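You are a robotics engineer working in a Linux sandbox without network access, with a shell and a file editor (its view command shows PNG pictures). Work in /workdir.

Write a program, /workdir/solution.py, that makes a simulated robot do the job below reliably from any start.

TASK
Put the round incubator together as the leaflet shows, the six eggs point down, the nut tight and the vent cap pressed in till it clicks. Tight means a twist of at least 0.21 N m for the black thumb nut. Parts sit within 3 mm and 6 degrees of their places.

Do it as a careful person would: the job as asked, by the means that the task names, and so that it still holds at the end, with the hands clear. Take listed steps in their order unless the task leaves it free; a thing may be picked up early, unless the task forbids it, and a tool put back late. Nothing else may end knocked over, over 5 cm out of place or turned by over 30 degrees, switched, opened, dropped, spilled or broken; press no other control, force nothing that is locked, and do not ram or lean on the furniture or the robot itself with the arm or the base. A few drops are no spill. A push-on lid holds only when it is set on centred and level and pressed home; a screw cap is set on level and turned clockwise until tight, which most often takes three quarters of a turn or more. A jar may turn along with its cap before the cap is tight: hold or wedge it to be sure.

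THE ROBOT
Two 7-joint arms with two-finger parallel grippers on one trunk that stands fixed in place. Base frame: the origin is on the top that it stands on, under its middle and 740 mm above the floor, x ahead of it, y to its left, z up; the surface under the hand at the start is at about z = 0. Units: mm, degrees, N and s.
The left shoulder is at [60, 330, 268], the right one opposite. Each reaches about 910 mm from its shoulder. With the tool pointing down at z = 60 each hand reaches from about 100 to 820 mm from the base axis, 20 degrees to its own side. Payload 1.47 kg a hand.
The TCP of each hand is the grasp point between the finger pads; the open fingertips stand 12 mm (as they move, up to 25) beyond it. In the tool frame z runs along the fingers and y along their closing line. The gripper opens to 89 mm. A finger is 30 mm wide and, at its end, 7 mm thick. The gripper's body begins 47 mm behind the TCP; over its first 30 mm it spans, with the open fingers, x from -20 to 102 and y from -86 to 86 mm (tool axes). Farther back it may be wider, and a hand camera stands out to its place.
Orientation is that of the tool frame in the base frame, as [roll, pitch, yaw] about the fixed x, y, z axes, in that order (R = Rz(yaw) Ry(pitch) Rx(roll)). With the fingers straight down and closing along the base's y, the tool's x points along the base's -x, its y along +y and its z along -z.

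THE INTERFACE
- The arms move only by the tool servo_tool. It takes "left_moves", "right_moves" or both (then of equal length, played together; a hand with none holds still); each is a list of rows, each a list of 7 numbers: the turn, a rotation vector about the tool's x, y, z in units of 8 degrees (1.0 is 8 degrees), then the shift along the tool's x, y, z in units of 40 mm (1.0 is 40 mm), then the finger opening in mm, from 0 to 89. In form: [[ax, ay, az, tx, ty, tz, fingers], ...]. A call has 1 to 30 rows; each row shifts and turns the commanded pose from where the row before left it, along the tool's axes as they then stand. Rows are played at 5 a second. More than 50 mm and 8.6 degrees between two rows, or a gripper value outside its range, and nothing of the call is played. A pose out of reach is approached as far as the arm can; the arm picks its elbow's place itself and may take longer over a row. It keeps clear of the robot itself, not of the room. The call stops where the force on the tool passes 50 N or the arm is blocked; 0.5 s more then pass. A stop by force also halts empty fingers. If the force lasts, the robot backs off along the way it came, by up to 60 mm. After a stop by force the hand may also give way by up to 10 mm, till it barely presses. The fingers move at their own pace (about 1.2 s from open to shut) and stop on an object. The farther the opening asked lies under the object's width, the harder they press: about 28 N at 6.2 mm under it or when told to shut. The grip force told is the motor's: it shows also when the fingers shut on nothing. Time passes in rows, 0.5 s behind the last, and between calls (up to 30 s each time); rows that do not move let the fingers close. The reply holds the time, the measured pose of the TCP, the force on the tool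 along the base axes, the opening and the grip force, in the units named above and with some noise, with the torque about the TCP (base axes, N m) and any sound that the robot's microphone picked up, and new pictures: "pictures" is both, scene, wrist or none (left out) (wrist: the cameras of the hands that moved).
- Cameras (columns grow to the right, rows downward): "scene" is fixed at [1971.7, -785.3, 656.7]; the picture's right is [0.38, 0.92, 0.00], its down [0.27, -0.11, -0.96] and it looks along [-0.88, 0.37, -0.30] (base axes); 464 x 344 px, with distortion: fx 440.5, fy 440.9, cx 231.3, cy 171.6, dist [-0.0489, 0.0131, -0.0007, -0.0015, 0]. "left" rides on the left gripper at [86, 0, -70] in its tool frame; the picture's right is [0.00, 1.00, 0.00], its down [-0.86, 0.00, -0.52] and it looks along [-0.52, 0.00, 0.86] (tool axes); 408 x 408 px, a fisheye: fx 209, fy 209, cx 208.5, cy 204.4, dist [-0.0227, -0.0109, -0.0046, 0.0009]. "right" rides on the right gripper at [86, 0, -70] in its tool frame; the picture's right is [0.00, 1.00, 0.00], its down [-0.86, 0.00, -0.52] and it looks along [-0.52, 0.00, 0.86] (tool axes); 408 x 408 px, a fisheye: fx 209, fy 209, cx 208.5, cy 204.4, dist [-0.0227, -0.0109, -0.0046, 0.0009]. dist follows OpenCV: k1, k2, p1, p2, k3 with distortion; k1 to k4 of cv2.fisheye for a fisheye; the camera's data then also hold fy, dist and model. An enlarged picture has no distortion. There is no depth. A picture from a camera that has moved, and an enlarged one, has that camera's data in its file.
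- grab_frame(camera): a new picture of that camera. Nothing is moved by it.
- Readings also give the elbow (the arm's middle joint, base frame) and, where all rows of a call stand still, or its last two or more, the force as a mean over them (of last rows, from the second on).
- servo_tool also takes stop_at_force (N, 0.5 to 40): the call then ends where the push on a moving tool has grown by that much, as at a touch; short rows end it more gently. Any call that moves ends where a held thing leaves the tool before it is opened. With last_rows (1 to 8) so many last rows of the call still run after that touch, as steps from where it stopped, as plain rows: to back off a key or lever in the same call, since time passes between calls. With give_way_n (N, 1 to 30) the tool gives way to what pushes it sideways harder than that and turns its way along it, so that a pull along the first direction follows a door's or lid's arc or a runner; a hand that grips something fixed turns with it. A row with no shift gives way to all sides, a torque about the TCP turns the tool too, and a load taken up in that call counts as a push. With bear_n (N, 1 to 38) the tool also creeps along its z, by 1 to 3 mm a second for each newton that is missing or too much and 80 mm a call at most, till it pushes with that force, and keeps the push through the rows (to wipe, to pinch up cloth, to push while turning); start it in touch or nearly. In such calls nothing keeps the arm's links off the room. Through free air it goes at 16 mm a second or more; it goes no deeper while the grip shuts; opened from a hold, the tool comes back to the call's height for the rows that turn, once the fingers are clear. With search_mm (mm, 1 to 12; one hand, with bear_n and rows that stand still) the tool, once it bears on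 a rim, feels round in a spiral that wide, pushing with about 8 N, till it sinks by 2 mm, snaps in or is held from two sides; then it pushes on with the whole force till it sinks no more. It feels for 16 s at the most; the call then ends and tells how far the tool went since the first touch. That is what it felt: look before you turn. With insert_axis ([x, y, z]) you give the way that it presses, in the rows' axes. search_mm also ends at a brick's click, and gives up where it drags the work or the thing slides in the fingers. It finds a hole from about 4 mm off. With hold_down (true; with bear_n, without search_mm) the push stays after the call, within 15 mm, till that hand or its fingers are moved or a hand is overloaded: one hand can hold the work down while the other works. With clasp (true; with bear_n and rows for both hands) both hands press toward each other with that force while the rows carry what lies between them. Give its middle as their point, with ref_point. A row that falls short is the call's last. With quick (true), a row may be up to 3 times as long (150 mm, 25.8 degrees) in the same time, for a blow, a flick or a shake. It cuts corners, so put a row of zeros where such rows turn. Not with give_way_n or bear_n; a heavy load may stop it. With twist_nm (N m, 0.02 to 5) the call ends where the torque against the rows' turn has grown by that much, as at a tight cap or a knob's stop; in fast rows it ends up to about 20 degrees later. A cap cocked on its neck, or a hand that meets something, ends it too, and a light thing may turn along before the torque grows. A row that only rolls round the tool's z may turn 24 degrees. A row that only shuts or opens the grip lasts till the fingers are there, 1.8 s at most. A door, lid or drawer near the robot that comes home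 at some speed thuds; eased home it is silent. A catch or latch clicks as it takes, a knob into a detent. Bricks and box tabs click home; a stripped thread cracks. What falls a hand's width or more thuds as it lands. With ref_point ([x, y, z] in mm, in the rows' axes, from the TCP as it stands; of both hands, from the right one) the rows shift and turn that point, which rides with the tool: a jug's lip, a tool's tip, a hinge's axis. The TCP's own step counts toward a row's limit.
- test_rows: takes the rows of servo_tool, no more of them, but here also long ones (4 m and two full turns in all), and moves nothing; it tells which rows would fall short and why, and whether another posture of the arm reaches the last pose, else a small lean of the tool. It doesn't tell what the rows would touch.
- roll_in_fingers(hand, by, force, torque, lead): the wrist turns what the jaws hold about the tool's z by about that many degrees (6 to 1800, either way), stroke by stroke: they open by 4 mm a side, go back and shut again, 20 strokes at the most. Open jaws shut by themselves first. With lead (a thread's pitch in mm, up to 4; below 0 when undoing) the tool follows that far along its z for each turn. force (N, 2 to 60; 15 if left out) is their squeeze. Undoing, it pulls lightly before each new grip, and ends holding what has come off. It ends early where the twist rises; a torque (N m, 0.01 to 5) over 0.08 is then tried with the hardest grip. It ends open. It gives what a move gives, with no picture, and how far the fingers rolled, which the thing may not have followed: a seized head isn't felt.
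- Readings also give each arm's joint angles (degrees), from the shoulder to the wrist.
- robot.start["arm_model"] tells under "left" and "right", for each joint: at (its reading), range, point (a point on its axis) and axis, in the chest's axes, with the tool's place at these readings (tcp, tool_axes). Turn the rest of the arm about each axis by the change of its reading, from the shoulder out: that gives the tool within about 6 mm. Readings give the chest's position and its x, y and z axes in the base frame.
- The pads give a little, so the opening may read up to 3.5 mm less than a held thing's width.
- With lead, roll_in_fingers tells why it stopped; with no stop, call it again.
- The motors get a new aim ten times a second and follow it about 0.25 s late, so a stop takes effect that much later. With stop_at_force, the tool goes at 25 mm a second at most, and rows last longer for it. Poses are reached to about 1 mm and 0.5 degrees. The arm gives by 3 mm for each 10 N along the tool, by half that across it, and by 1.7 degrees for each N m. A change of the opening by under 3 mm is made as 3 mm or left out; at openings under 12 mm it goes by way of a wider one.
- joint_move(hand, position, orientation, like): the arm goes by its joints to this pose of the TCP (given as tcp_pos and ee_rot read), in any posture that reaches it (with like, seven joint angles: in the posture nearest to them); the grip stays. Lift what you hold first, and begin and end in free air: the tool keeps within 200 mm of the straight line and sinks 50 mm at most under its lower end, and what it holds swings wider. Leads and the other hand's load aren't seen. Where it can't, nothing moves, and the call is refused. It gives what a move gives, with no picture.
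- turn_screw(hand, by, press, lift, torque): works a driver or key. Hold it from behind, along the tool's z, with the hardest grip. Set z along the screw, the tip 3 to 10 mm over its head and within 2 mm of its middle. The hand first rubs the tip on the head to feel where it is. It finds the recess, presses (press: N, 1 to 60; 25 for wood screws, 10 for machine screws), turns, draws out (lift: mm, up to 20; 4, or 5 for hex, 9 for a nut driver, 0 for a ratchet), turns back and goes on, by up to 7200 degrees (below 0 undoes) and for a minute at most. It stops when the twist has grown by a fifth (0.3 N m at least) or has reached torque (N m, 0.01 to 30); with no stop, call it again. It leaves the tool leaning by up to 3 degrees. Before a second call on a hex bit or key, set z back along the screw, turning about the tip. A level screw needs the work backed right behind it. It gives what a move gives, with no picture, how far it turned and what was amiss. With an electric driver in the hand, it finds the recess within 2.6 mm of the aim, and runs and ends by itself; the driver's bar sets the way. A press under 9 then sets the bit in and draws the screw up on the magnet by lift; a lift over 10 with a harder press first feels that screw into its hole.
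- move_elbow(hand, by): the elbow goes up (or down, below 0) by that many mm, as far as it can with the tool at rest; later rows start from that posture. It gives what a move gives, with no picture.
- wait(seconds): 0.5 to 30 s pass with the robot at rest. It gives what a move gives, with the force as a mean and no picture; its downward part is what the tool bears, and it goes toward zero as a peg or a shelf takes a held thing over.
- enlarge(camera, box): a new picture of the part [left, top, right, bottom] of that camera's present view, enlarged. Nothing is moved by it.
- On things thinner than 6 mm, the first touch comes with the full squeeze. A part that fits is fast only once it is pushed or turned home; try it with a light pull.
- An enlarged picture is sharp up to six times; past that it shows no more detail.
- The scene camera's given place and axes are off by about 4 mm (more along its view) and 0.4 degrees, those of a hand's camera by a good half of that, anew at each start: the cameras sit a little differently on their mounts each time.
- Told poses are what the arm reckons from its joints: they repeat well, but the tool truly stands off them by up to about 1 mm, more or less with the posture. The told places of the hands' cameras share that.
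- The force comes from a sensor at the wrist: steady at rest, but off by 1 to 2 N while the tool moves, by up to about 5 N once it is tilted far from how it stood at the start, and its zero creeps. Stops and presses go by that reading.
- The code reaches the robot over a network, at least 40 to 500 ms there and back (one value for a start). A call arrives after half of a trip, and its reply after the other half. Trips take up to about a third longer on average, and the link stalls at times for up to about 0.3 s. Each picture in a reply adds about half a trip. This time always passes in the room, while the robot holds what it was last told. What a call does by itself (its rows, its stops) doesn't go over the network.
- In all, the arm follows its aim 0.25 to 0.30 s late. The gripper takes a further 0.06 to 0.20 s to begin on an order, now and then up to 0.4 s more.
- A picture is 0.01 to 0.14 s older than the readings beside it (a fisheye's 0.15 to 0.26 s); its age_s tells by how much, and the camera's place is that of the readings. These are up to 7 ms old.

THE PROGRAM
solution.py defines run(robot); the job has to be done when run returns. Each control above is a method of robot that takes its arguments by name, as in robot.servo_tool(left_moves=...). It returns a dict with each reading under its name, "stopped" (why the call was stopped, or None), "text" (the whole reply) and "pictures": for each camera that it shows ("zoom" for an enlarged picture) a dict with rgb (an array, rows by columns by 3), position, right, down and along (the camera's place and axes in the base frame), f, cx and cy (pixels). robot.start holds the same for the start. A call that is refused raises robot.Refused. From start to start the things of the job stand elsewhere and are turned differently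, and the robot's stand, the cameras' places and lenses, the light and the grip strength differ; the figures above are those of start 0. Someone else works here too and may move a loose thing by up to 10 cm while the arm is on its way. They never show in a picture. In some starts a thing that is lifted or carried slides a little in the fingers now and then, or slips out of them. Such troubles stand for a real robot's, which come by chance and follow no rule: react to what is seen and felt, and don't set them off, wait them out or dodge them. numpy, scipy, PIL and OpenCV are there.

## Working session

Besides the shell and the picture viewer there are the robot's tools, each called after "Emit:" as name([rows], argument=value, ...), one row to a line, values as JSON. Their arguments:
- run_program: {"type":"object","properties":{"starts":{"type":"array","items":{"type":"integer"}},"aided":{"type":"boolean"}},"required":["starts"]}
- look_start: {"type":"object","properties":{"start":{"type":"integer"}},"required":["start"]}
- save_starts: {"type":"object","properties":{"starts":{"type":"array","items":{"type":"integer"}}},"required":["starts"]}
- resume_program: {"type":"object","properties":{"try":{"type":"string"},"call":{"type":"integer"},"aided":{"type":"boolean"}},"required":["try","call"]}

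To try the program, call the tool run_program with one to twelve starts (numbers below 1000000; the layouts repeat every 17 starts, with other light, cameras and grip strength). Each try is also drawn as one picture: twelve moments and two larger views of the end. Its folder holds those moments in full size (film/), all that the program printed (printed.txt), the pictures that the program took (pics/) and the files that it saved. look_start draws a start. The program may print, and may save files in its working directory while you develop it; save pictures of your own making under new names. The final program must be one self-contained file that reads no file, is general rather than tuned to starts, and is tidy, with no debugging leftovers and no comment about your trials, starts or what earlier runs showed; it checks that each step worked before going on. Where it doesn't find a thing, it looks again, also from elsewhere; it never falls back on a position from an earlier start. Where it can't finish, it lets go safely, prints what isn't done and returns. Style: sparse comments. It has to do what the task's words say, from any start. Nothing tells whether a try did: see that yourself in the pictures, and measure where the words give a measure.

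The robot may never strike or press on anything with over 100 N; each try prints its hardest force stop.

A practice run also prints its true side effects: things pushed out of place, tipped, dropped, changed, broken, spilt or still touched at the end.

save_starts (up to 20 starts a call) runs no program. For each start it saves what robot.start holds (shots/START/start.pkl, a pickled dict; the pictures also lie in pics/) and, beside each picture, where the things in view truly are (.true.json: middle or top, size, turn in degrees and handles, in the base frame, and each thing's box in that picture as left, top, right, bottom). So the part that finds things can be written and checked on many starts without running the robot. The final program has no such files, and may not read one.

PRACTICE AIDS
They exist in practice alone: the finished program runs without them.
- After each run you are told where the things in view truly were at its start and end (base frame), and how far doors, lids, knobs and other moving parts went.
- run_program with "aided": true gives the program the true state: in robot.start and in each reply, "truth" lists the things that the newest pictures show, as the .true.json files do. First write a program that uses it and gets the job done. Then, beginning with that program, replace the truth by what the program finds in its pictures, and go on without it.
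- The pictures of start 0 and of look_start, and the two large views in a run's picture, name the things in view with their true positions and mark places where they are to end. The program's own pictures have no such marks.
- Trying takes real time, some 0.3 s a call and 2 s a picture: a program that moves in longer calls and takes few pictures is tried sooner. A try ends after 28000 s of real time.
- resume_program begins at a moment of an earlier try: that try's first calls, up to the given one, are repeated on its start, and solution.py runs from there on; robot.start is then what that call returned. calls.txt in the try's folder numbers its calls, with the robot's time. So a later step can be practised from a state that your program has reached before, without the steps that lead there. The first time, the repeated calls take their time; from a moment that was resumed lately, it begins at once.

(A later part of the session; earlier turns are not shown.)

```bash
cd /workdir; cat src/70_planning.py src/80_bench.py
```

```text
# ---------------------------------------------------------------- planning

HIGH = 400          # at this height the hands are clear of everything on the table
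BACK_OFF = 75       # from here a hand looks at what it is about to grip
CELL = 15           # the spacing of the places through which ways are sought


@dataclass
class Plan:
    """How one hand takes a thing to a goal."""
    thing: Thing
    hand: str
    grasp: np.ndarray       # the tool in the thing's frame
    entry: tuple            # the pose that the hand comes down from, and the arm's posture there
    path: list
    goal: np.ndarray        # the thing's pose at the end
    final: bool


def grips(thing):
    """Tool poses that grip a thing across its axis."""
    kind, leans = thing.kind, (0, 12, 24, 36, 45, 53, 60, -12, -24, -36)
    axes, headings = pose(thing.pose[:3, :3]), range(30, 360, 60) if kind.turns else range(0, 360, 15)
    if tilt_of(thing.pose) > 30:
        axes, headings, leans = np.eye(4), bearing(thing.pose[:, 2]) + np.array([0, 180]), range(-42, 61, 6)
    tools = []
    for heading, lean in product(headings, leans):
        sine, cosine = np.sin(np.radians(lean)), np.cos(np.radians(lean))
        pad = np.array([-8 * sine, 0, fingertip(kind.width) - 6 - 4 * abs(sine)])
        height = np.interp(abs(lean), (0, 55), kind.tips) + (6 + 4 * abs(sine)) * cosine + (15 - 8 * abs(sine)) * abs(sine)
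        if tilt_of(thing.pose) > 45 and thing.name != "egg":
            height = kind.middle[2] + 3
        tools.append(shift(*apply(thing.pose, (0, 0, height))) @ axes @ pointing_down(heading, lean) @ shift(*-pad))
    return np.array(tools)


def lean_of(tools):
    return np.degrees(np.arccos(np.clip(-tools[..., 2, 2], -1, 1)))


def strain(arm, tools):
    """How awkward tool poses are for an arm."""
    wrists = apply(tools, [(0, 0, -247)])[:, 0] - arm.shoulder
    stretch = norm(wrists)
    roll = np.abs(wrapped(bearing(wrists.T) - bearing(-tools[:, :3, 1].T) + 90))
    awkward = (np.maximum(stretch - 640, 0) / 3 + np.maximum(275 - stretch, 0) / 3 + stretch / 100 + roll / 40
               + np.maximum(roll - 130, 0) / 3)
    return np.where((stretch > 728) | (stretch < 240) | (roll > 162), np.inf, awkward)


def crowding(obstacles, opening, tools, way_out):
    """How tight it is around open fingers at the tool poses and on their way out."""
    balls = gripper_balls(opening)
    tight = np.where(obstacles.tool_room(balls, tools) < 0.5, np.inf, 0.0)
    if np.isfinite(tight).any():
        free = np.isfinite(tight)
        room = np.min([obstacles.tool_room(balls, way_out(tools[free], d)) for d in (9, 25, 50, BACK_OFF)], 0)
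        tight[free] = np.where(room < 1.5, np.inf, 90 / np.clip(room, 1, 9) - 10)
    return tight


def passable(arm, obstacles, joints, path):
    """The arm's posture at the end of a path along which its links stay clear, or None."""
    postures = arm.follow(joints, path)
    return postures[-1] if postures and obstacles.arm_room(arm, postures) > 6 else None


def way_up(arm, obstacles, joints, start, opening):
    """A straight way from start to a pose high over the table: that pose and the posture there, or None."""
    inward = np.r_[arm.shoulder[:2] - start[:2, 3], 0] / norm(arm.shoulder[:2] - start[:2, 3])
    aside, balls = np.cross(inward, (0, 0, 1)), gripper_balls(opening)
    least = min(8, obstacles.tool_room(balls, start) - 1)
    for pull, swerve in sorted(product((0, 70, 140, 220, -80), (0, -90, 90, -180, 180)), key=norm):
        top = shift(*(pull * inward + swerve * aside + (0, 0, HIGH - start[2, 3]))) @ start
        path = spaced([start, top], 30)
        if strain(arm, top[None])[0] < 35 and obstacles.tool_room(balls, path).min() > least:
            posture = passable(arm, obstacles, joints, path)
            if posture is not None:
                return top, posture
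    return None


def poses_between(arm, start, end):
    """The tool at table height at start, at end and at places around them, turned more like the nearer one."""
    ends = np.array([start[:3, 3], end[:3, 3]]) * (1, 1, 0)
    places = plane(ends.min(0) - 225, ends.max(0) + 225, CELL, 0).reshape(-1, 3)
    places = places[norm(places[:, None] - ends).sum(1) < norm(ends[1] - ends[0]) + 400]
    distances = norm(places[:, None] - ends) + 0.01
    places, shares = np.vstack([ends, places]), np.r_[0, 1, distances[:, 0] / distances.sum(1)]
    rolls = [wrapped(heading_of(tool) - bearing(tool[:3, 3] - arm.shoulder)) for tool in (start, end)]
    leans = Slerp((0, 1), Rotation.from_matrix([(turn(z=-heading_of(tool)) @ tool)[:3, :3] for tool in (start, end)]))
    headings = bearing((places - arm.shoulder).T) + np.interp(shares, (0, 1), rolls)
    tools = np.tile(np.eye(4), (len(places), 1, 1))
    tools[:, :3, :3] = (Rotation.from_rotvec(np.outer(headings, (0, 0, 1)), degrees=True) * leans(shares)).as_matrix()
    tools[:, :3, 3] = places
    return tools


def clear_heights(obstacles, balls, tools):
    """How far each tool pose has to be lifted to be clear of the table, and how much more for the things on it."""
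    spheres = placed(balls, tools)
    least = 13.1 - (spheres[..., 2] - spheres[..., 3]).min(1)
    more = 256.0 * (obstacles.tool_room(balls, upward(tools, least)) < 13)
    blocked = np.flatnonzero(more)
    for step in (128, 64, 32, 16, 8, 4):
        more[blocked] -= step * (obstacles.tool_room(balls, upward(tools, least + more - step)[blocked]) > 13)
    return least - 5, more


def cheapest_route(places, tolls):
    """The indices of neighbouring places that lead from the first to the second, or None."""
    a, b = KDTree(places[:, :2]).query_pairs(1.5 * CELL, output_type="ndarray").T
    steps = places[a] - places[b]
    costs = (norm(steps[:, :2]) + 0.1) * (tolls[a] + tolls[b]) + np.abs(steps[:, 2])
    _, onward = dijkstra(coo_matrix((costs, (a, b)), (len(places),) * 2), False, 1, return_predecessors=True)
    route = [0]
    while route[-1] >= 0 and route[-1] != 1:
        route.append(onward[route[-1]])
    return route if route[-1] == 1 else None


def way_across(arm, obstacles, joints, start, end, hand_balls, load_balls, hover):
    """A path that carries something to a pose over end, around things rather than over them; or None."""
    balls, tools = np.vstack([hand_balls, load_balls]), poses_between(arm, start, end)
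    least, more = clear_heights(obstacles, balls, tools)
    heights = least + more
    heights[1] = max(heights[1], end[2, 3] + hover)
    awkward = np.where(more < 256, 1 + strain(arm, upward(tools, heights)) / 30, np.inf)
    for caution in (0.07, 0.003):
        route = cheapest_route(upward(tools, heights)[:, :3, 3], awkward + caution * more)
        if not route:
            break
        path = list(upward(tools[route], maximum_filter1d(heights[route], 3)))
        if (obstacles.tool_room(balls, spaced(path, 15)).min() > 4
                and obstacles.tool_room(hand_balls, spaced([start, path[0]], 15) + spaced([end, path[-1]], 15)).min() > 1
                and passable(arm, obstacles, joints, spaced([start, *path[:-1:2], path[-1], end], 45, 15)) is not None):
            return path
    return None


def way_in(arm, obstacles, tool, opening):
    """How the arm gets down to a grip: its posture there and its entry; or None."""
    for swivel in (0, -25, 25, -50, 50):
        joints = arm.posture(tool, swivel)
        hover = backward(tool, BACK_OFF)
        posture = None if joints is None else passable(arm, obstacles, joints, [tool, *spaced([tool, hover], 40)])
        entry = None if posture is None else way_up(arm, obstacles, posture, hover, opening)
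        if entry:
            return joints, entry
    return None


def handy_goals(arm, obstacles, thing, tool, goals, extras):
    """The few best goals for a thing that is held with the tool at this pose."""
    ends = goals @ inverse(thing.pose) @ tool
    costs = extras + strain(arm, ends) + np.abs(wrapped(bearing(ends[:, :3, 1].T) - bearing(tool[:, 1]))) / 60
    order = [i for i in np.argsort(costs)[:160] if np.isfinite(costs[i])]
    costs = costs[order] + crowding(obstacles, thing.kind.release, ends[order], upward) if order else []
    return [goals[order[i]] for i in np.argsort(costs)[:4] if np.isfinite(costs[i])]


def way_to(arm, obstacles, thing, tool, joints, goals):
    """The path to the first of the goals to which a held thing can be carried, and that goal; or None."""
    grasp = inverse(thing.pose) @ tool
    for goal in goals:
        there = arm.solve(goal @ grasp, joints, steps=40)
        if there is None or obstacles.arm_room(arm, [there]) < 6:
            continue
        path = way_across(arm, obstacles, joints, tool, goal @ grasp, gripper_balls(thing.kind.width),
                          carried_balls(thing, grasp), thing.kind.lead + 20)
        if path:
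            return path, goal
    return None


def plan_move(bench, thing, goals, extras, most_lean, final):
    """The handiest way to take a thing to one of the goals, each of which has an extra cost; or None."""
    kind, tools, choices = thing.kind, grips(thing), []
    upright = lean_of(inverse(thing.pose) @ tools)
    for hand, arm in bench.rig.arms.items():
        costs = strain(arm, tools) + lean_of(tools) / 3 + (tools[:, 2, 0] < -0.1) * lean_of(tools) / 6
        costs += min(strain(arm, goals @ pointing_down(0)[None] @ shift(z=-30)))
        costs += max(0, 340 - norm(thing.middle[:2] - arm.shoulder[:2] * (1, -1))) / 6 + max(
            0, 160 - thing.middle[0]) / 6 * (thing.middle[1] * arm.shoulder[1] < 0)
        costs[upright > most_lean] = np.inf
        for bad_hand, bad in thing.refused:
            likeness = norm((tools - bad)[:, :3, :3].reshape(-1, 9))
            costs += np.where(likeness < 0.1, np.inf, np.interp(likeness, (0.2, 1), (40, 6))) if bad_hand == hand else 0
        usable = np.flatnonzero(np.isfinite(costs))
        if len(usable):
            costs[usable] += crowding(bench.obstacles(hand), kind.opening, tools[usable], backward) + final * upright[usable] / 3
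        choices += [(costs[i], hand, i) for i in usable if np.isfinite(costs[i])]

    for _, hand, index in sorted(choices)[:70]:
        arm, obstacles, tool = bench.rig.arms[hand], bench.obstacles(hand, thing), tools[index]
        handy = handy_goals(arm, obstacles, thing, tool, goals, extras)
        approach = handy and way_in(arm, obstacles, tool, kind.opening)
        way = approach and way_to(arm, obstacles, thing, tool, approach[0], handy)
        if way:
            return Plan(thing, hand, inverse(thing.pose) @ tool, approach[1], *way, final)
    return None


def stand_grips(stand):
    """Tool poses that grip the top edge of the leaflet's board."""
    edge = stand.pose @ shift(0, *STAND[1]) @ turn(x=bearing(STAND[1] - STAND[0]) - 90)
    return np.array([edge @ shift(x) @ pointing_down(heading, lean)
                     for x, heading, lean in product(range(-120, 121, 15), (0, 180), range(0, 46, 9))])


def plan_stand_move(bench, goals):
    """The handiest way to lift the leaflet's stand to one of the first goals, held near its middle; or None."""
    stand, tools, choices = bench.stand, stand_grips(bench.stand), []
    grasps = inverse(stand.pose) @ tools
    for (hand, arm), (rank, goal) in product(bench.rig.arms.items(), enumerate(goals[:25])):
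        costs = (np.maximum(strain(arm, upward(tools, 15)), strain(arm, upward(goal @ grasps, 15))) / 4
                 + np.abs(grasps[:, 0, 3]) / 5 + rank / 3)
        choices += [(costs[i], hand, i, rank) for i in np.flatnonzero(np.isfinite(costs))]
    for _, hand, index, rank in sorted(choices)[:300]:
        arm, obstacles, tool, end = bench.rig.arms[hand], bench.obstacles(hand), tools[index], goals[rank] @ grasps[index]
        path = upward(np.array([tool, shift(*(goals[rank] - stand.pose)[:2, 3]) @ tool, end]), 15)
        approach = obstacles.tool_room(gripper_balls(STAND_OPENING), tool) > 2 and way_in(arm, obstacles, tool, STAND_OPENING)
        if approach and arm.follow(approach[0], spaced([tool, *path, end], 20)):
            return Plan(stand, hand, grasps[index], approach[1], list(path), goals[rank], False)
    return None


# ---------------------------------------------------------------- what is known of the table

def outlook(arm, inward, radius, lean):
    """A pose high over the table, at a bearing towards the other arm and a distance from the shoulder."""
    heading = -inward * np.sign(arm.shoulder[1])
    return shift(*(polar(radius, heading, HIGH) + arm.shoulder * (1, 1, 0))) @ pointing_down(heading, lean)


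PARKED = (-10, 310, 0)
BERTH = 55          # how far the robot keeps its arms from each other
AIMS = ("mount", "stand up", "lay down")


class Bench:
    """The things on the table, and the plans for moving them."""

    def __init__(self, rig):
        self.rig = rig
        self.things, self.stand, self.table = [], None, None
        self.mistakes = []          # things as they were thought to lie where they were then not found

    def named(self, name):
        return [thing for thing in self.things if thing.name == name]

    def mounted(self, *names):
        return [thing for name in names for thing in self.named(name) if thing.seat is not None]

    @property
    def base(self):
        return self.named("base")[0]

    def obstacles(self, hand, without=None):
        """What a hand has to avoid while the other one is parked."""
        other = self.rig.arms[HANDS[hand == "left"]]
        parked = outlook(other, *PARKED)
        body = np.vstack([other.link_balls(other.posture(parked)), placed(gripper_balls(89), parked)[-5:]])
        fixed = np.vstack([MAST, other.column + (0, 0, 0, 25, 0, 0, 0), balls_as_solids(body + (0, 0, 0, BERTH))])
        things = [thing for thing in self.things if thing is not without]
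        return Obstacles(things, self.stand and self.stand.pose, fixed, self.rig.arms[hand].column)

    def blockers(self, thing, without=None):
        """The opaque solids around a thing."""
        solids = np.vstack([MAST[:8]] + [solids_of(other)[-1 if other.name == "dome" else 0:]
                                         for other in self.things if other not in (thing, without)])
        return solids[norm(solids[:, :2] - thing.pose[:2, 3]) < solids[:, 3] + thing.kind.radius + 80]

    def free_seats(self, thing):
        return [seat for seat in SEATS[thing.name] if all(gap(seat, other.seat) > 20 for other in self.mounted(thing.name))]

    def free_places(self, thing):
        """Places on the bare table from where a hand can take the thing to the base, each with a cost."""
        radius = thing.kind.extent
        places = self.table.grid[::4, ::4][self.table.inside[::4, ::4] > max(radius + 35, 90)]
        handy = np.zeros(len(places), bool)
        for arm in self.rig.arms.values():
            if norm((self.base.pose[:3, 3] - arm.shoulder)[:2]) < 600:
                handy |= np.abs(norm((places - arm.shoulder)[:, :2]) - 450) < 190
        places = places[handy & (places[:, 0] > 180)]
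        obstacles = self.obstacles("left", thing)
        room = obstacles.room(np.c_[places + (0, 0, 20), np.full(len(places), radius)], table=False)
        costs = (norm(places - thing.pose[:3, 3]) + norm(places - self.base.pose[:3, 3]) / 2) / 25 + 700 / np.clip(room, 1, 70)
        chosen = []
        for i in np.argsort(costs):
            if room[i] > 14 and len(chosen) < 14 and all(norm(places[i] - place) > 50 for _, place in chosen):
                chosen.append((costs[i], places[i]))
        return chosen

    def goals(self, thing, aim):
        """The poses in which a thing is mounted, stood up or laid down as it is, and the extra cost of each."""
        if aim == "mount":
            angles = range(0, 360, 360 // (thing.kind.turns or 24))
            goals = [(self.base.pose @ seat @ turn(z=angle), gap(self.base.pose @ seat, thing.pose) / 60)
                     for seat in self.free_seats(thing) for angle in angles]
        else:
            stance = np.eye(4) if aim == "stand up" else shift(*-thing.middle[:2], thing.kind.radius - thing.middle[2]) @ thing.pose
            goals = [(shift(*place) @ turn(z=angle) @ stance, cost)
                     for cost, place in self.free_places(thing) for angle in range(0, 360, 15)]
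        return [np.array(column) for column in zip(*goals)] if aim != "lay down" or tilt_of(thing.pose) > 45 else []

    def plan(self, things):
        """A plan that mounts one of the things, or else sets it down where it is easier to take; or None."""
        stages = ("mount", 25), ("stand up", 61), ("mount", 61), ("lay down", 180)
        for (aim, lean), thing in product(stages, sorted(things, key=lambda thing: gap(thing.pose, self.base.pose))):
            goals = self.goals(thing, aim)
            plan = goals and plan_move(self, thing, *goals, lean, aim == "mount")
            if plan:
                return plan
        return None

    def plan_onward(self, hand, thing, aims):
        """A plan for what the hand already holds."""
        arm, obstacles, tool = self.rig.arms[hand], self.obstacles(hand, thing), self.rig.tool(hand)
        for aim in aims:
            goals = self.goals(thing, aim)
            handy = goals and handy_goals(arm, obstacles, thing, tool, *goals)
            way = handy and way_to(arm, obstacles, thing, tool, self.rig.joints(hand), handy)
            if way:
                return Plan(thing, hand, inverse(thing.pose) @ tool, (), *way, aim == "mount")
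        raise Trouble(f"no way onward with the {thing.name} was found")

    def stand_places(self, home):
        """Clear places for the leaflet's stand, those nearest to home first."""
        start, faces = self.stand.pose, apply(self.stand.pose, stand_points(30)[0])
        hollow = faces[(faces[:, 2] > 22) & (apply(inverse(start), faces)[:, 2] < 3)]
        solids = np.vstack([solids_of(thing) for thing in self.things] + [MAST[:1]]
                           + [arm.column for arm in self.rig.arms.values()])
        balls = np.vstack([solids[:, [0, 1, 3]], hollow * (1, 1, 0)])

        def room(stand):
            return stand_distances(stand, balls * (1, 1, 0)) - balls[:, 2]

        places = []
        for goal in around(shift(*home[:2, 3]) @ turn(z=bearing(home[:, 0])), 150, 15):
            passing = np.min([room(between(start, goal, share)) for share in (0.25, 0.5, 0.75)], 0)
            if room(goal).min() > 12 and (passing > np.minimum(room(start) - 25, 0)).all() and self.table.depth(goal[:3, 3]) > 90:
                places.append((gap(goal, home) - 1.2 * min(room(goal).min(), 45), goal))
        return [goal for _, goal in sorted(places, key=lambda place: place[0])]

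    def on_base(self, thing):
        return norm(thing.middle[:2] - self.base.pose[:2, 3]) < 92 + thing.kind.extent

    def examine(self, thing, pictures):
        """Finds out how a loose thing rests, and where exactly; gives the share of its edges that are met."""
        if self.on_base(thing):
            return fit(thing, pictures, tumbling(thing, 1.5, 3), (4, 3, 2, 1.5, 1, 0.7))
        wells = [apply(holder.pose, (*well, 0)) for holder in self.named("holder") for well in WELLS]
        if thing.name == "egg" and any(norm(well[:2] - thing.middle[:2]) < 16 for well in wells):
            return match_in_well(thing, pictures)
        return match_on_table(thing, pictures)

    def book(self, thing):
        """Notes a thing as mounted if it sits in one of its seats."""
        for seat in self.free_seats(thing):
            if norm(apply(self.base.pose @ seat, thing.kind.middle) - thing.middle) < 4 and tilt_of(thing.pose) < 5.5:
                thing.seat, thing.pose = seat, self.base.pose @ seat

    def follow(self, reference):
        """Moves the base and all that is mounted on it along with one of these parts."""
        base = reference.pose @ inverse(reference.seat)
        for thing in self.mounted(*KINDS):
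            thing.pose = upward(base, -base[2, 3]) @ thing.seat

    def sightings(self, name, views, others, count, rotation=np.eye(3), **region):
        """The likeliest things of a kind that the views show beside the others."""
        found = []
        for score, place in spots(name, views, self.table, others, count=count + 2, **region):
            if score > 0.35:
                thing = Thing(name, pose(rotation, place))
                score += match(thing, views, turned=True)
                score -= 0.15 * sum(old.name == name and gap(old.pose, thing.pose) < 12 for old in self.mistakes)
                found.append((score, thing))
        return [thing for score, thing in sorted(found, key=lambda pair: -pair[0])[:count] if score > 0.8]

    def take_stock(self, pictures):
        """Finds the stand and all that is not mounted yet in views of the whole table."""
        self.table = Table(pictures)
        self.stand = find_stand(pictures, self.table)
        views = [picture.without(self.stand) for picture in pictures]
        self.things = [thing for thing in self.things if thing.seat is not None]
        for name, count in COUNTS.items():
            if missing := count - len(self.named(name)):
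                self.things += self.sightings(name, views, self.things, missing)
            if name == "dome":
                self.things += filter(None, [find_holder(views, self.table, self.things)])

    def refine(self, pictures):
        """Measures everything in the same views again, now that the cameras are known better."""
        if self.stand:
            fit(self.stand, pictures, freedoms(5, 5, 2, 2, 2, 2), (6, 5, 4), "ground")
        views = [picture.without(self.stand) for picture in pictures]
        for thing in self.things:
            if thing.name == "egg":
                self.examine(thing, views)
            elif thing.name not in ("base", "holder"):
                match(thing, views)

    def find_base(self, pictures):
        """Looks for the base around its last place, by its uppermost large part; gives whether it was found."""
        top = self.mounted("base", "carousel", "dome")[-1]
        views = [picture.without(self.stand) for picture in pictures]
        for seen in self.sightings(top.name, views, [], 1, top.pose[:3, :3], centre=top.pose[:3, 3], reach=190):
            top.pose = seen.pose
            self.follow(top)
            return True
        return False

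    def find_on_table(self, thing, picture):
        """Looks for a thing around its last place; gives whether it was found."""
        views, others = [picture.without(self.stand)], [other for other in self.things if other is not thing]
        for seen in self.sightings(thing.name, views, others, 1, centre=thing.middle * (1, 1, 0), reach=190):
            if not self.on_base(seen) and self.examine(seen, views) > 0.45:
                thing.pose, thing.refused = seen.pose, thing.refused * int(gap(thing.pose, seen.pose) < 5)
                return True
        return False

    def find_on_base(self, thing, pictures):
        """Looks for a thing that may have fallen onto the base; gives whether it was found."""
        wide = [picture for picture in pictures if picture.wide]
        others = [other for other in self.named(thing.name) if other is not thing]
        score, place = max((spots(thing.name, wide, self.table, others, (*self.base.pose[:2, 3], level), 150, 1)[0]
                            for level in range(0, 140, 6)), key=lambda spot: spot[0])
        seen = Thing(thing.name, shift(*place))
        for picture in pictures:
            picture.blockers = self.blockers(seen, thing)
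        if score < 0.35 or match_any_way(seen, pictures) < 0.45:
            return False
        thing.pose = seen.pose
        self.book(thing)
        return True
```

```bash
cd /workdir; cat src/10_geometry.py src/20_shapes.py src/30_world.py
```

```text
"""Puts the round incubator together: pots, carousel, thumb nut, eggs, dome and vent cap.

Poses are 4 x 4 matrices in the base frame; lengths are in mm and angles in degrees.
"""
from contextlib import contextmanager, suppress
from copy import copy
from dataclasses import dataclass, field
from itertools import product

import cv2
import numpy as np
from scipy.ndimage import maximum_filter1d
from scipy.sparse import coo_matrix
from scipy.sparse.csgraph import dijkstra
from scipy.spatial import KDTree
from scipy.spatial.transform import Rotation, Slerp

HANDS = ("left", "right")


class Trouble(Exception):
    """A step did not work out."""


class Missing(Trouble):
    """A hand did not find a thing in its place."""

    def __init__(self, hand, thing):
        super().__init__(f"the {thing.name} is not where it was expected")
        self.hand, self.thing = hand, thing


# ---------------------------------------------------------------- geometry

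def pose(rotation=np.eye(3), position=(0, 0, 0)):
    matrix = np.eye(4)
    matrix[:3, :3], matrix[:3, 3] = rotation, position
    return matrix


def shift(x=0.0, y=0.0, z=0.0):
    return pose(position=(x, y, z))


def turn(x=0.0, y=0.0, z=0.0):
    return pose(cv2.Rodrigues(np.radians([x, y, z]))[0])


def upward(poses, distance):
    return poses + np.multiply.outer(distance, shift(z=1) - np.eye(4))


def backward(poses, distance):
    return poses @ shift(z=-distance)


def inverse(matrix):
    return pose(matrix[:3, :3].T, -matrix[:3, :3].T @ matrix[:3, 3])


def apply(matrix, points):
    return np.asarray(points, float) @ np.swapaxes(matrix[..., :3, :3], -1, -2) + (
        matrix[:3, 3] if matrix.ndim == 2 else matrix[:, None, :3, 3])


def rotation_vector(matrix):
    return Rotation.from_matrix(matrix[:3, :3]).as_rotvec(degrees=True)


def nudged(matrix, change):
    """The pose shifted by change[:3] and turned about its own origin by change[3:], along the base axes."""
    return pose(turn(*change[3:6])[:3, :3] @ matrix[:3, :3], matrix[:3, 3] + change[:3])


def between(start, end, share):
    change = np.r_[end[:3, 3] - start[:3, 3], rotation_vector(end @ inverse(start))]
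    return nudged(start, share * change)


def spaced(waypoints, stride, twirl=8.0):
    """The poses after the first along straight lines through the waypoints, at most so many mm and degrees apart."""
    path = []
    for start, end in zip(waypoints, waypoints[1:]):
        count = int(max(norm(end[:3, 3] - start[:3, 3]) / stride, norm(rotation_vector(inverse(start) @ end)) / twirl)) + 1
        path += [between(start, end, (i + 1) / count) for i in range(count)]
    return path


def heading_of(tool):
    return bearing(-tool[:3, 1]) - 90


def pointing_down(heading, lean=0.0):
    """Tool orientation with the camera's side towards heading, leaning so that this side rises."""
    return turn(z=heading) @ turn(x=180) @ turn(y=lean)


def polar(radius, angle, z=0.0):
    radius, angle, z = np.broadcast_arrays(radius, np.radians(angle), z)
    return np.stack([radius * np.cos(angle), radius * np.sin(angle), z], -1).astype(float)


def bearing(vector):
    return np.degrees(np.arctan2(vector[1], vector[0]))


def wrapped(angle, period=360):
    return (angle + period / 2) % period - period / 2


def tilt_of(matrix):
    return np.degrees(np.arccos(np.clip(matrix[2, 2], -1, 1)))


def norm(vector):
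    return np.linalg.norm(vector, axis=-1)


def differ(a, b, distance, angle):
    return norm(a[:3, 3] - b[:3, 3]) > distance or norm(rotation_vector(inverse(a) @ b)) > angle


def gap(a, b):
    """Horizontal distance between two poses."""
    return norm(a[:2, 3] - b[:2, 3])


# ---------------------------------------------------------------- the parts

@dataclass
class Kind:
    colour: str
    outline: list                   # (radius, height) of the coloured body of revolution
    rims: list                      # (radius, height, x, y) of sharp circles that are seen from above
    solids: list                    # (x, y, inner radius, outer radius, bottom, top, rounding)
    width: float = 0                # where it is gripped
    opening: float = 0
    squeeze: float = 6
    tips: tuple = (0, 0)            # height of the fingertips on it in an upright and in a leaning grasp
    lead: float = 8                 # how far over its seat it meets its guide
    sag: float = 14                 # room that is left under it in case it slides in the fingers
    turns: int = 0                  # how many of its turns look alike; 0 for all

    @property
    def middle(self):
        heights = [z for _, z in self.outline] or [0]
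        return np.array([0, 0, (min(heights) + max(heights)) / 2])

    @property
    def radius(self):
        return max((r for r, _ in self.outline), default=0)

    @property
    def extent(self):
        return max(solid[3] for solid in self.solids)

    @property
    def release(self):
        return (self.width + self.opening) / 2


RINGS = [polar(52, a)[:2] for a in (0, 120, 240)]
CUPS = [polar(58, a)[:2] for a in range(0, 360, 60)]
WELLS = list(product((-66, 0, 66), (-33, 33)))
EGG = [(20.94 * np.sin(t) * (1 + 0.13 * np.cos(t)), max(0, 26.3 + 28.7 * np.cos(t))) for t in np.linspace(0.05, 2.83, 19)]

KINDS = {
    "base": Kind("teal", [(100.3, 0), (100.3, 56)],
                 [(95.85, 54.4, 0, 0), (18.8, 41.2, 0, 0)] + [(26.15, 21.5, *c) for c in RINGS],
                 [(0, 0, 0, 100, 0, 14, 0), (0, 0, 89, 100, 0, 48, 0), (0, 0, 95, 100, 0, 56, 0),
                  (0, 0, 0, 19, 0, 42, 0), (0, 0, 0, 7, 0, 70, 0), (0, 0, 0, 3, 70, 92, 0)]
                 + [(*c, 22, 26, 0, 21.5, 0) for c in RINGS] + [(102, y, 0, 16, 0, 46, 0) for y in (-24, 0, 24)],
                 turns=3),
    "pot": Kind("blue", [(19.4, 0), (21.08, 1.2), (21.08, 25)], [(21.08, 25, 0, 0), (18, 25, 0, 0)],
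                [(0, 0, 0, 21, 0, 25, 0)], width=42, opening=60, tips=(11, 4)),
    "carousel": Kind("orange", [(85.1, 0), (85.1, 4)],
                     [(15.2, 34, 0, 0)] + [(r, 26, *c) for c in CUPS for r in (21.1, 25.8)],
                     [(0, 0, 0, 85, 0, 4, 0), (0, 0, 0, 15, 0, 34, 0)]
                     + [(*c, 20, 25.7, 20, 26, 0) for c in CUPS] + [(*c, 0, 20, 0, 20, 0) for c in CUPS],
                     width=30, opening=37.5, squeeze=7, tips=(18, 18), lead=28, turns=6),
    "nut": Kind("black", [(10.7, 0), (15.3, 7.55), (15.3, 16.5), (13.6, 18)], [(3.3, 18, 0, 0)],
                [(0, 0, 0, 15.6, 0, 18, 0)], width=30.4, opening=48, tips=(5, 3), lead=10),
    "egg": Kind("egg", EGG, [], [(0, 0, 0, 21, 9, 55, 21), (0, 0, 0, 14, 0, 28, 14)],
                width=41.5, opening=60, tips=(24, 17.2), lead=12, sag=6),
    "dome": Kind("teal", [(24.1, 75), (24.1, 95)], [(24.1, 95, 0, 0), (17.05, 95, 0, 0), (15.55, 93.5, 0, 0)],
                 [(0, 0, 0, 94.5, 0, 48, 0), (0, 0, 0, 94.5, 5, 75, 35), (0, 0, 15.4, 24, 72, 95, 0)],
                 width=48, opening=66, squeeze=8, tips=(77.5, 77)),
    "cap": Kind("red", [(15, 0), (20.05, 10), (20.05, 24), (18, 26)], [(20.05, 24, 0, 0)],
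                [(0, 0, 0, 15, 0, 10, 0), (0, 0, 0, 20, 10, 26, 0)], width=40, opening=58, tips=(12.5, 6)),
    "holder": Kind("pale", [], [(r, 26, *c) for c in WELLS for r in (21.1, 25.8)],
                   [(*c, 19, 26, 0, 26, 0) for c in WELLS]),
}
SEATS = {
    "pot": [shift(*c, 13.5) for c in RINGS],
    "carousel": [shift(z=42) @ turn(z=30)],
    "nut": [shift(z=82)],
    "egg": [shift(*polar(58, angle, 46)) for angle in range(30, 360, 60)],
    "dome": [shift(z=48)],
    "cap": [shift(z=135)],
}
GUIDES = {"pot": "base", "carousel": "base", "nut": "carousel", "egg": "carousel", "dome": "carousel", "cap": "dome"}
COUNTS = {"base": 1, "carousel": 1, "dome": 1, "pot": 3, "cap": 1, "nut": 1, "egg": 6}

# The leaflet's stand, seen from the side as (y, z): the front edge, the board's top and the foot's rear edge.
STAND = np.array([(-96.5, 1.5), (53, 265), (96.5, 1.5)])
STAND_HALF_WIDTH = 210
STAND_OPENING = 56


@dataclass(eq=False)
class Thing:
    name: str
    pose: np.ndarray
    seat: np.ndarray = None                         # its pose in the base's frame, once it is mounted
    refused: list = field(default_factory=list)     # tool poses that did not work where it lies now

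    @property
    def kind(self):
        return KINDS[self.name]

    @property
    def middle(self):
        return apply(self.pose, self.kind.middle)


# ---------------------------------------------------------------- the robot

def fingertip(opening):
    """How far the fingertips stand beyond the TCP."""
    return np.sqrt(55 ** 2 - (35.5 - (89 - opening) / 2) ** 2) - 30


def gripper_balls(opening):
    """Balls (x, y, z, radius) that fill the gripper, in the tool frame."""
    tip, half = fingertip(opening), opening / 2
    side = [(x, half + 3.5, tip - z, 3.5) for x in (-12, -4, 4, 12) for z in (3.5, 11, 20, 33)]
    side += [(x, half + 8, tip - z, 5) for x in (-4, 4) for z in (16, 27)]
    side += [(0, half + 13, tip - 44, 14), (0, half + 26, tip - 61, 15), (0, half / 2 + 32, tip / 2 - 76, 16),
             (4, 26, -72, 26), (3, 24, -98, 32), (0, 14, -124, 38)]
    side += [(x, y, -53, 8) for x in (-13, 22) for y in (14, 42)] + [(-50, 12, z, 7) for z in (-76, -103)]
    middle = [(0, 0, -75, 28), (-40, 0, -90, 17), (0, 0, -150, 44), (88, 0, -72, 22), (58, 0, -100, 12)]
    return np.array(side + [(x, -y, z, r) for x, y, z, r in side] + middle, float)


def carried_balls(thing, grasp):
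    """Balls that fill a thing, in the frame of the tool that holds it at grasp."""
    balls = []
    for x, y, _, outer, bottom, top, rounding in thing.kind.solids:
        radius = max(rounding, min(outer, top - bottom, 12) / 2)
        ring = polar(outer - radius, np.arange(0, 360, max(12, 500 / outer) if outer > radius else 360))
        balls += [(*(p + (x, y, bottom + radius)), radius) for p in ring]
    balls = np.array(balls)
    return np.c_[apply(inverse(thing.pose @ grasp) @ upward(thing.pose, -thing.kind.sag), balls[:, :3]), balls[:, 3]]


MAST = np.array([(0, 0, 0, 48, 0, 46, 0)] + [(x, 0, 0, 32, 40, 112, 0) for x in (15, -30, -75)]
                + [(x, y, 0, 20, 85, 120, 0) for x in (30, 58) for y in (-14, 14)]
                + [(-15 - 0.27 * (z - 100), 0, 0, 24, z - 24, z + 24, 24) for z in range(125, 800, 35)], float)


class Arm:
    """Kinematics of one arm."""

    def __init__(self, model, start):
        chest = pose(np.array(start["chest axes"]).T, start["chest position"])
        self.rest = np.array(model["at"], float)
        self.limits = np.array(model["range"], float)
        self.points = apply(chest, model["point"])
        self.axes = np.array(model["axis"]) @ chest[:3, :3].T
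        self.axes /= norm(self.axes)[:, None]
        self.tool = chest @ pose(Rotation.from_matrix(np.array(model["tool_axes"]).T).as_matrix(), model["tcp"])
        self.shoulder = self.points[0]
        self.column = np.array([(*self.shoulder[:2], 0, 64, 0, 14, 0), (*self.shoulder[:2], 0, 50, 0, 200, 0),
                                (*self.shoulder[:2], 0, 75, 190, 340, 50)])

    def forward(self, joints):
        """The joints' points and axes, and the tool's pose."""
        rotation, offset = np.eye(3), np.zeros(3)
        points, axes = np.empty((7, 3)), np.empty((7, 3))
        for i, angle in enumerate(np.radians(joints - self.rest)):
            points[i], axes[i] = rotation @ self.points[i] + offset, rotation @ self.axes[i]
            rotation = rotation @ cv2.Rodrigues(self.axes[i] * angle)[0]
            offset = points[i] - rotation @ self.points[i]
        return points, axes, pose(rotation, offset) @ self.tool

    def solve(self, target, joints, free=1.0, steps=12):
        """The nearest joint angles that reach the pose, or None."""
        for _ in range(steps):
            points, axes, tool = self.forward(joints)
            twist = cv2.Rodrigues(target[:3, :3] @ tool[:3, :3].T)[0].ravel()
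            error = np.r_[target[:3, 3] - tool[:3, 3], 300 * twist]
            if norm(error) < 0.5:
                inside = (joints > self.limits[:, 0] + 8) & (joints < self.limits[:, 1] - 8)
                return joints if inside.all() and joints[3] > 26 else None
            jacobian = np.vstack([np.cross(axes, tool[:3, 3] - points).T, 300 * axes.T]) * free
            change = np.degrees(jacobian.T @ np.linalg.solve(jacobian @ jacobian.T + 25 * np.eye(6), error))
            joints = joints + change * min(1, 20 / np.abs(change).max())
        return None

    def posture(self, target, swivel=0.0):
        """Joint angles for the pose with the elbow up, swung aside by swivel."""
        wrist = apply(target, (0, 0, -247)) - self.shoulder
        if norm(wrist) > 730:
            return None
        heading, sense = bearing(wrist), np.sign(self.axes[0, 2])
        roll = wrapped(heading - heading_of(target))
        guess = np.array([heading * sense - swivel, 20, swivel, 90, 0, 65, roll * sense])
        return self.solve(target, guess, np.array([1, 1, 0, 1, 1, 1, 1]), 30)

    def follow(self, joints, path):
        """The joint angles along a finely spaced path, or None."""
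        passed = []
        for target in path:
            joints = self.solve(target, joints)
            if joints is None:
                return None
            passed.append(joints)
        return passed

    def link_balls(self, joints):
        """Balls that fill the links, from the wrist back to the shoulder."""
        points, axes, _ = self.forward(joints)
        shoulder, elbow, wrist, flange = points[[0, 3, 4, 6]]
        up = axes[4] * np.sign(axes[4] @ (elbow - wrist))
        back = axes[6] * np.sign(axes[6] @ (wrist - flange))
        balls = [(*(flange + back * d), 46) for d in (35, 85)] + [(*wrist, 60)]
        balls += [(*(wrist + up * d - axes[5] * 55), 44) for d in (0, 60)]
        balls += [(*(wrist + up * d), 50) for d in (60, 120, 180, 240)] + [(*elbow, 85), (*(elbow - axes[3] * 70), 62)]
        balls += [(*(points[2] + (shoulder - points[2]) * s), 65) for s in (0.1, 0.35, 0.6, 0.85)]
        balls += [(*(shoulder + (points[2] - shoulder) * s + axes[1] * aside), 62) for s, aside in ((0.35, 60), (0, 75))]
        return np.array(balls)


# ---------------------------------------------------------------- the room

def solid_distances(solids, points):
    """Distance of each point from each upright ring with rounded edges."""
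    x, y, inner, outer, bottom, top, rounding = solids.T.astype(np.float32)
    points = points.astype(np.float32)[..., None]
    radial = np.hypot(points[..., 0, :] - x, points[..., 1, :] - y)
    across = np.maximum(radial - outer + rounding, np.where(inner > 0, inner - radial, -np.inf))
    along = np.maximum(points[..., 2, :] - top, bottom - points[..., 2, :]) + rounding
    return np.hypot(np.maximum(across, 0), np.maximum(along, 0)) + np.minimum(np.maximum(across, along), 0) - rounding


def stand_distances(stand, points):
    """Distance of each point from the leaflet's board, its foot and the struts between them."""
    local = apply(inverse(stand), points)
    front, top, rear = STAND
    corners = [(front, top), (front, rear), (front + 0.65 * (top - front), rear)]
    distances = []
    for (a, b), half_width in zip(corners, (STAND_HALF_WIDTH, STAND_HALF_WIDTH, 130)):
        share = np.clip((local[..., 1:] - a) @ (b - a) / norm(b - a) ** 2, 0, 1)
        across = norm(local[..., 1:] - a - share[..., None] * (b - a))
        distances.append(np.hypot(across, np.maximum(np.abs(local[..., 0]) - half_width, 0)))
    return np.min(distances, 0) - 2


def solids_of(thing):
    solids = np.array(thing.kind.solids, float)
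    centres = apply(thing.pose, np.c_[solids[:, :2], solids[:, 4:6].mean(1)])
    half = (solids[:, 5] - solids[:, 4]) / 2
    if tilt_of(thing.pose) > 20:
        half = solids[:, 3] = np.maximum(half, solids[:, 3])
    return np.c_[centres[:, :2], solids[:, 2:4], centres[:, 2] - half, centres[:, 2] + half, solids[:, 6]]


def balls_as_solids(balls):
    x, y, z, radius = balls.T
    return np.c_[x, y, 0 * x, radius, z - radius, z + radius, radius]


def placed(balls, tool):
    """Balls in the tool frame, carried to one pose or to several."""
    centres = apply(np.asarray(tool), balls[:, :3])
    return np.concatenate([centres, np.broadcast_to(balls[:, 3:], centres.shape[:-1] + (1,))], -1)


class Obstacles:
    """What one hand has to keep clear of."""

    def __init__(self, things, stand, fixed, own):
        self.things = np.vstack([solids_of(t) for t in things] + [np.empty((0, 7))])
        self.stand, self.fixed, self.own = stand, fixed, own

    def room(self, balls, own=True, table=True):
        """The free space around each ball."""
        points = balls[..., :3]
        low, high = points.reshape(-1, 3).min(0) - 140, points.reshape(-1, 3).max(0) + 140
        solids = np.vstack([self.things, self.fixed] + [self.own] * own)
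        near = (np.abs(solids[:, :2] - (low + high)[:2] / 2) < (high - low)[:2] / 2 + solids[:, 3:4]).all(1)
        solids = solids[near & (solids[:, 5] > low[2])]
        room = np.minimum(points[..., 0] + 190, 200)
        if table:
            room = np.minimum(room, points[..., 2])
        if len(solids):
            room = np.minimum(room, solid_distances(solids, points).min(-1))
        if self.stand is not None:
            room = np.minimum(room, stand_distances(self.stand, points) - 4)
        return room - balls[..., 3]

    def tool_room(self, balls, tools):
        """The free space around the balls of a tool at each of its poses."""
        return self.room(placed(balls, tools)).min(-1)

    def arm_room(self, arm, postures):
        balls = np.array([arm.link_balls(joints) for joints in postures])
        return min(self.room(balls, own=False).min(), self.room(balls[:, :4]).min())
```

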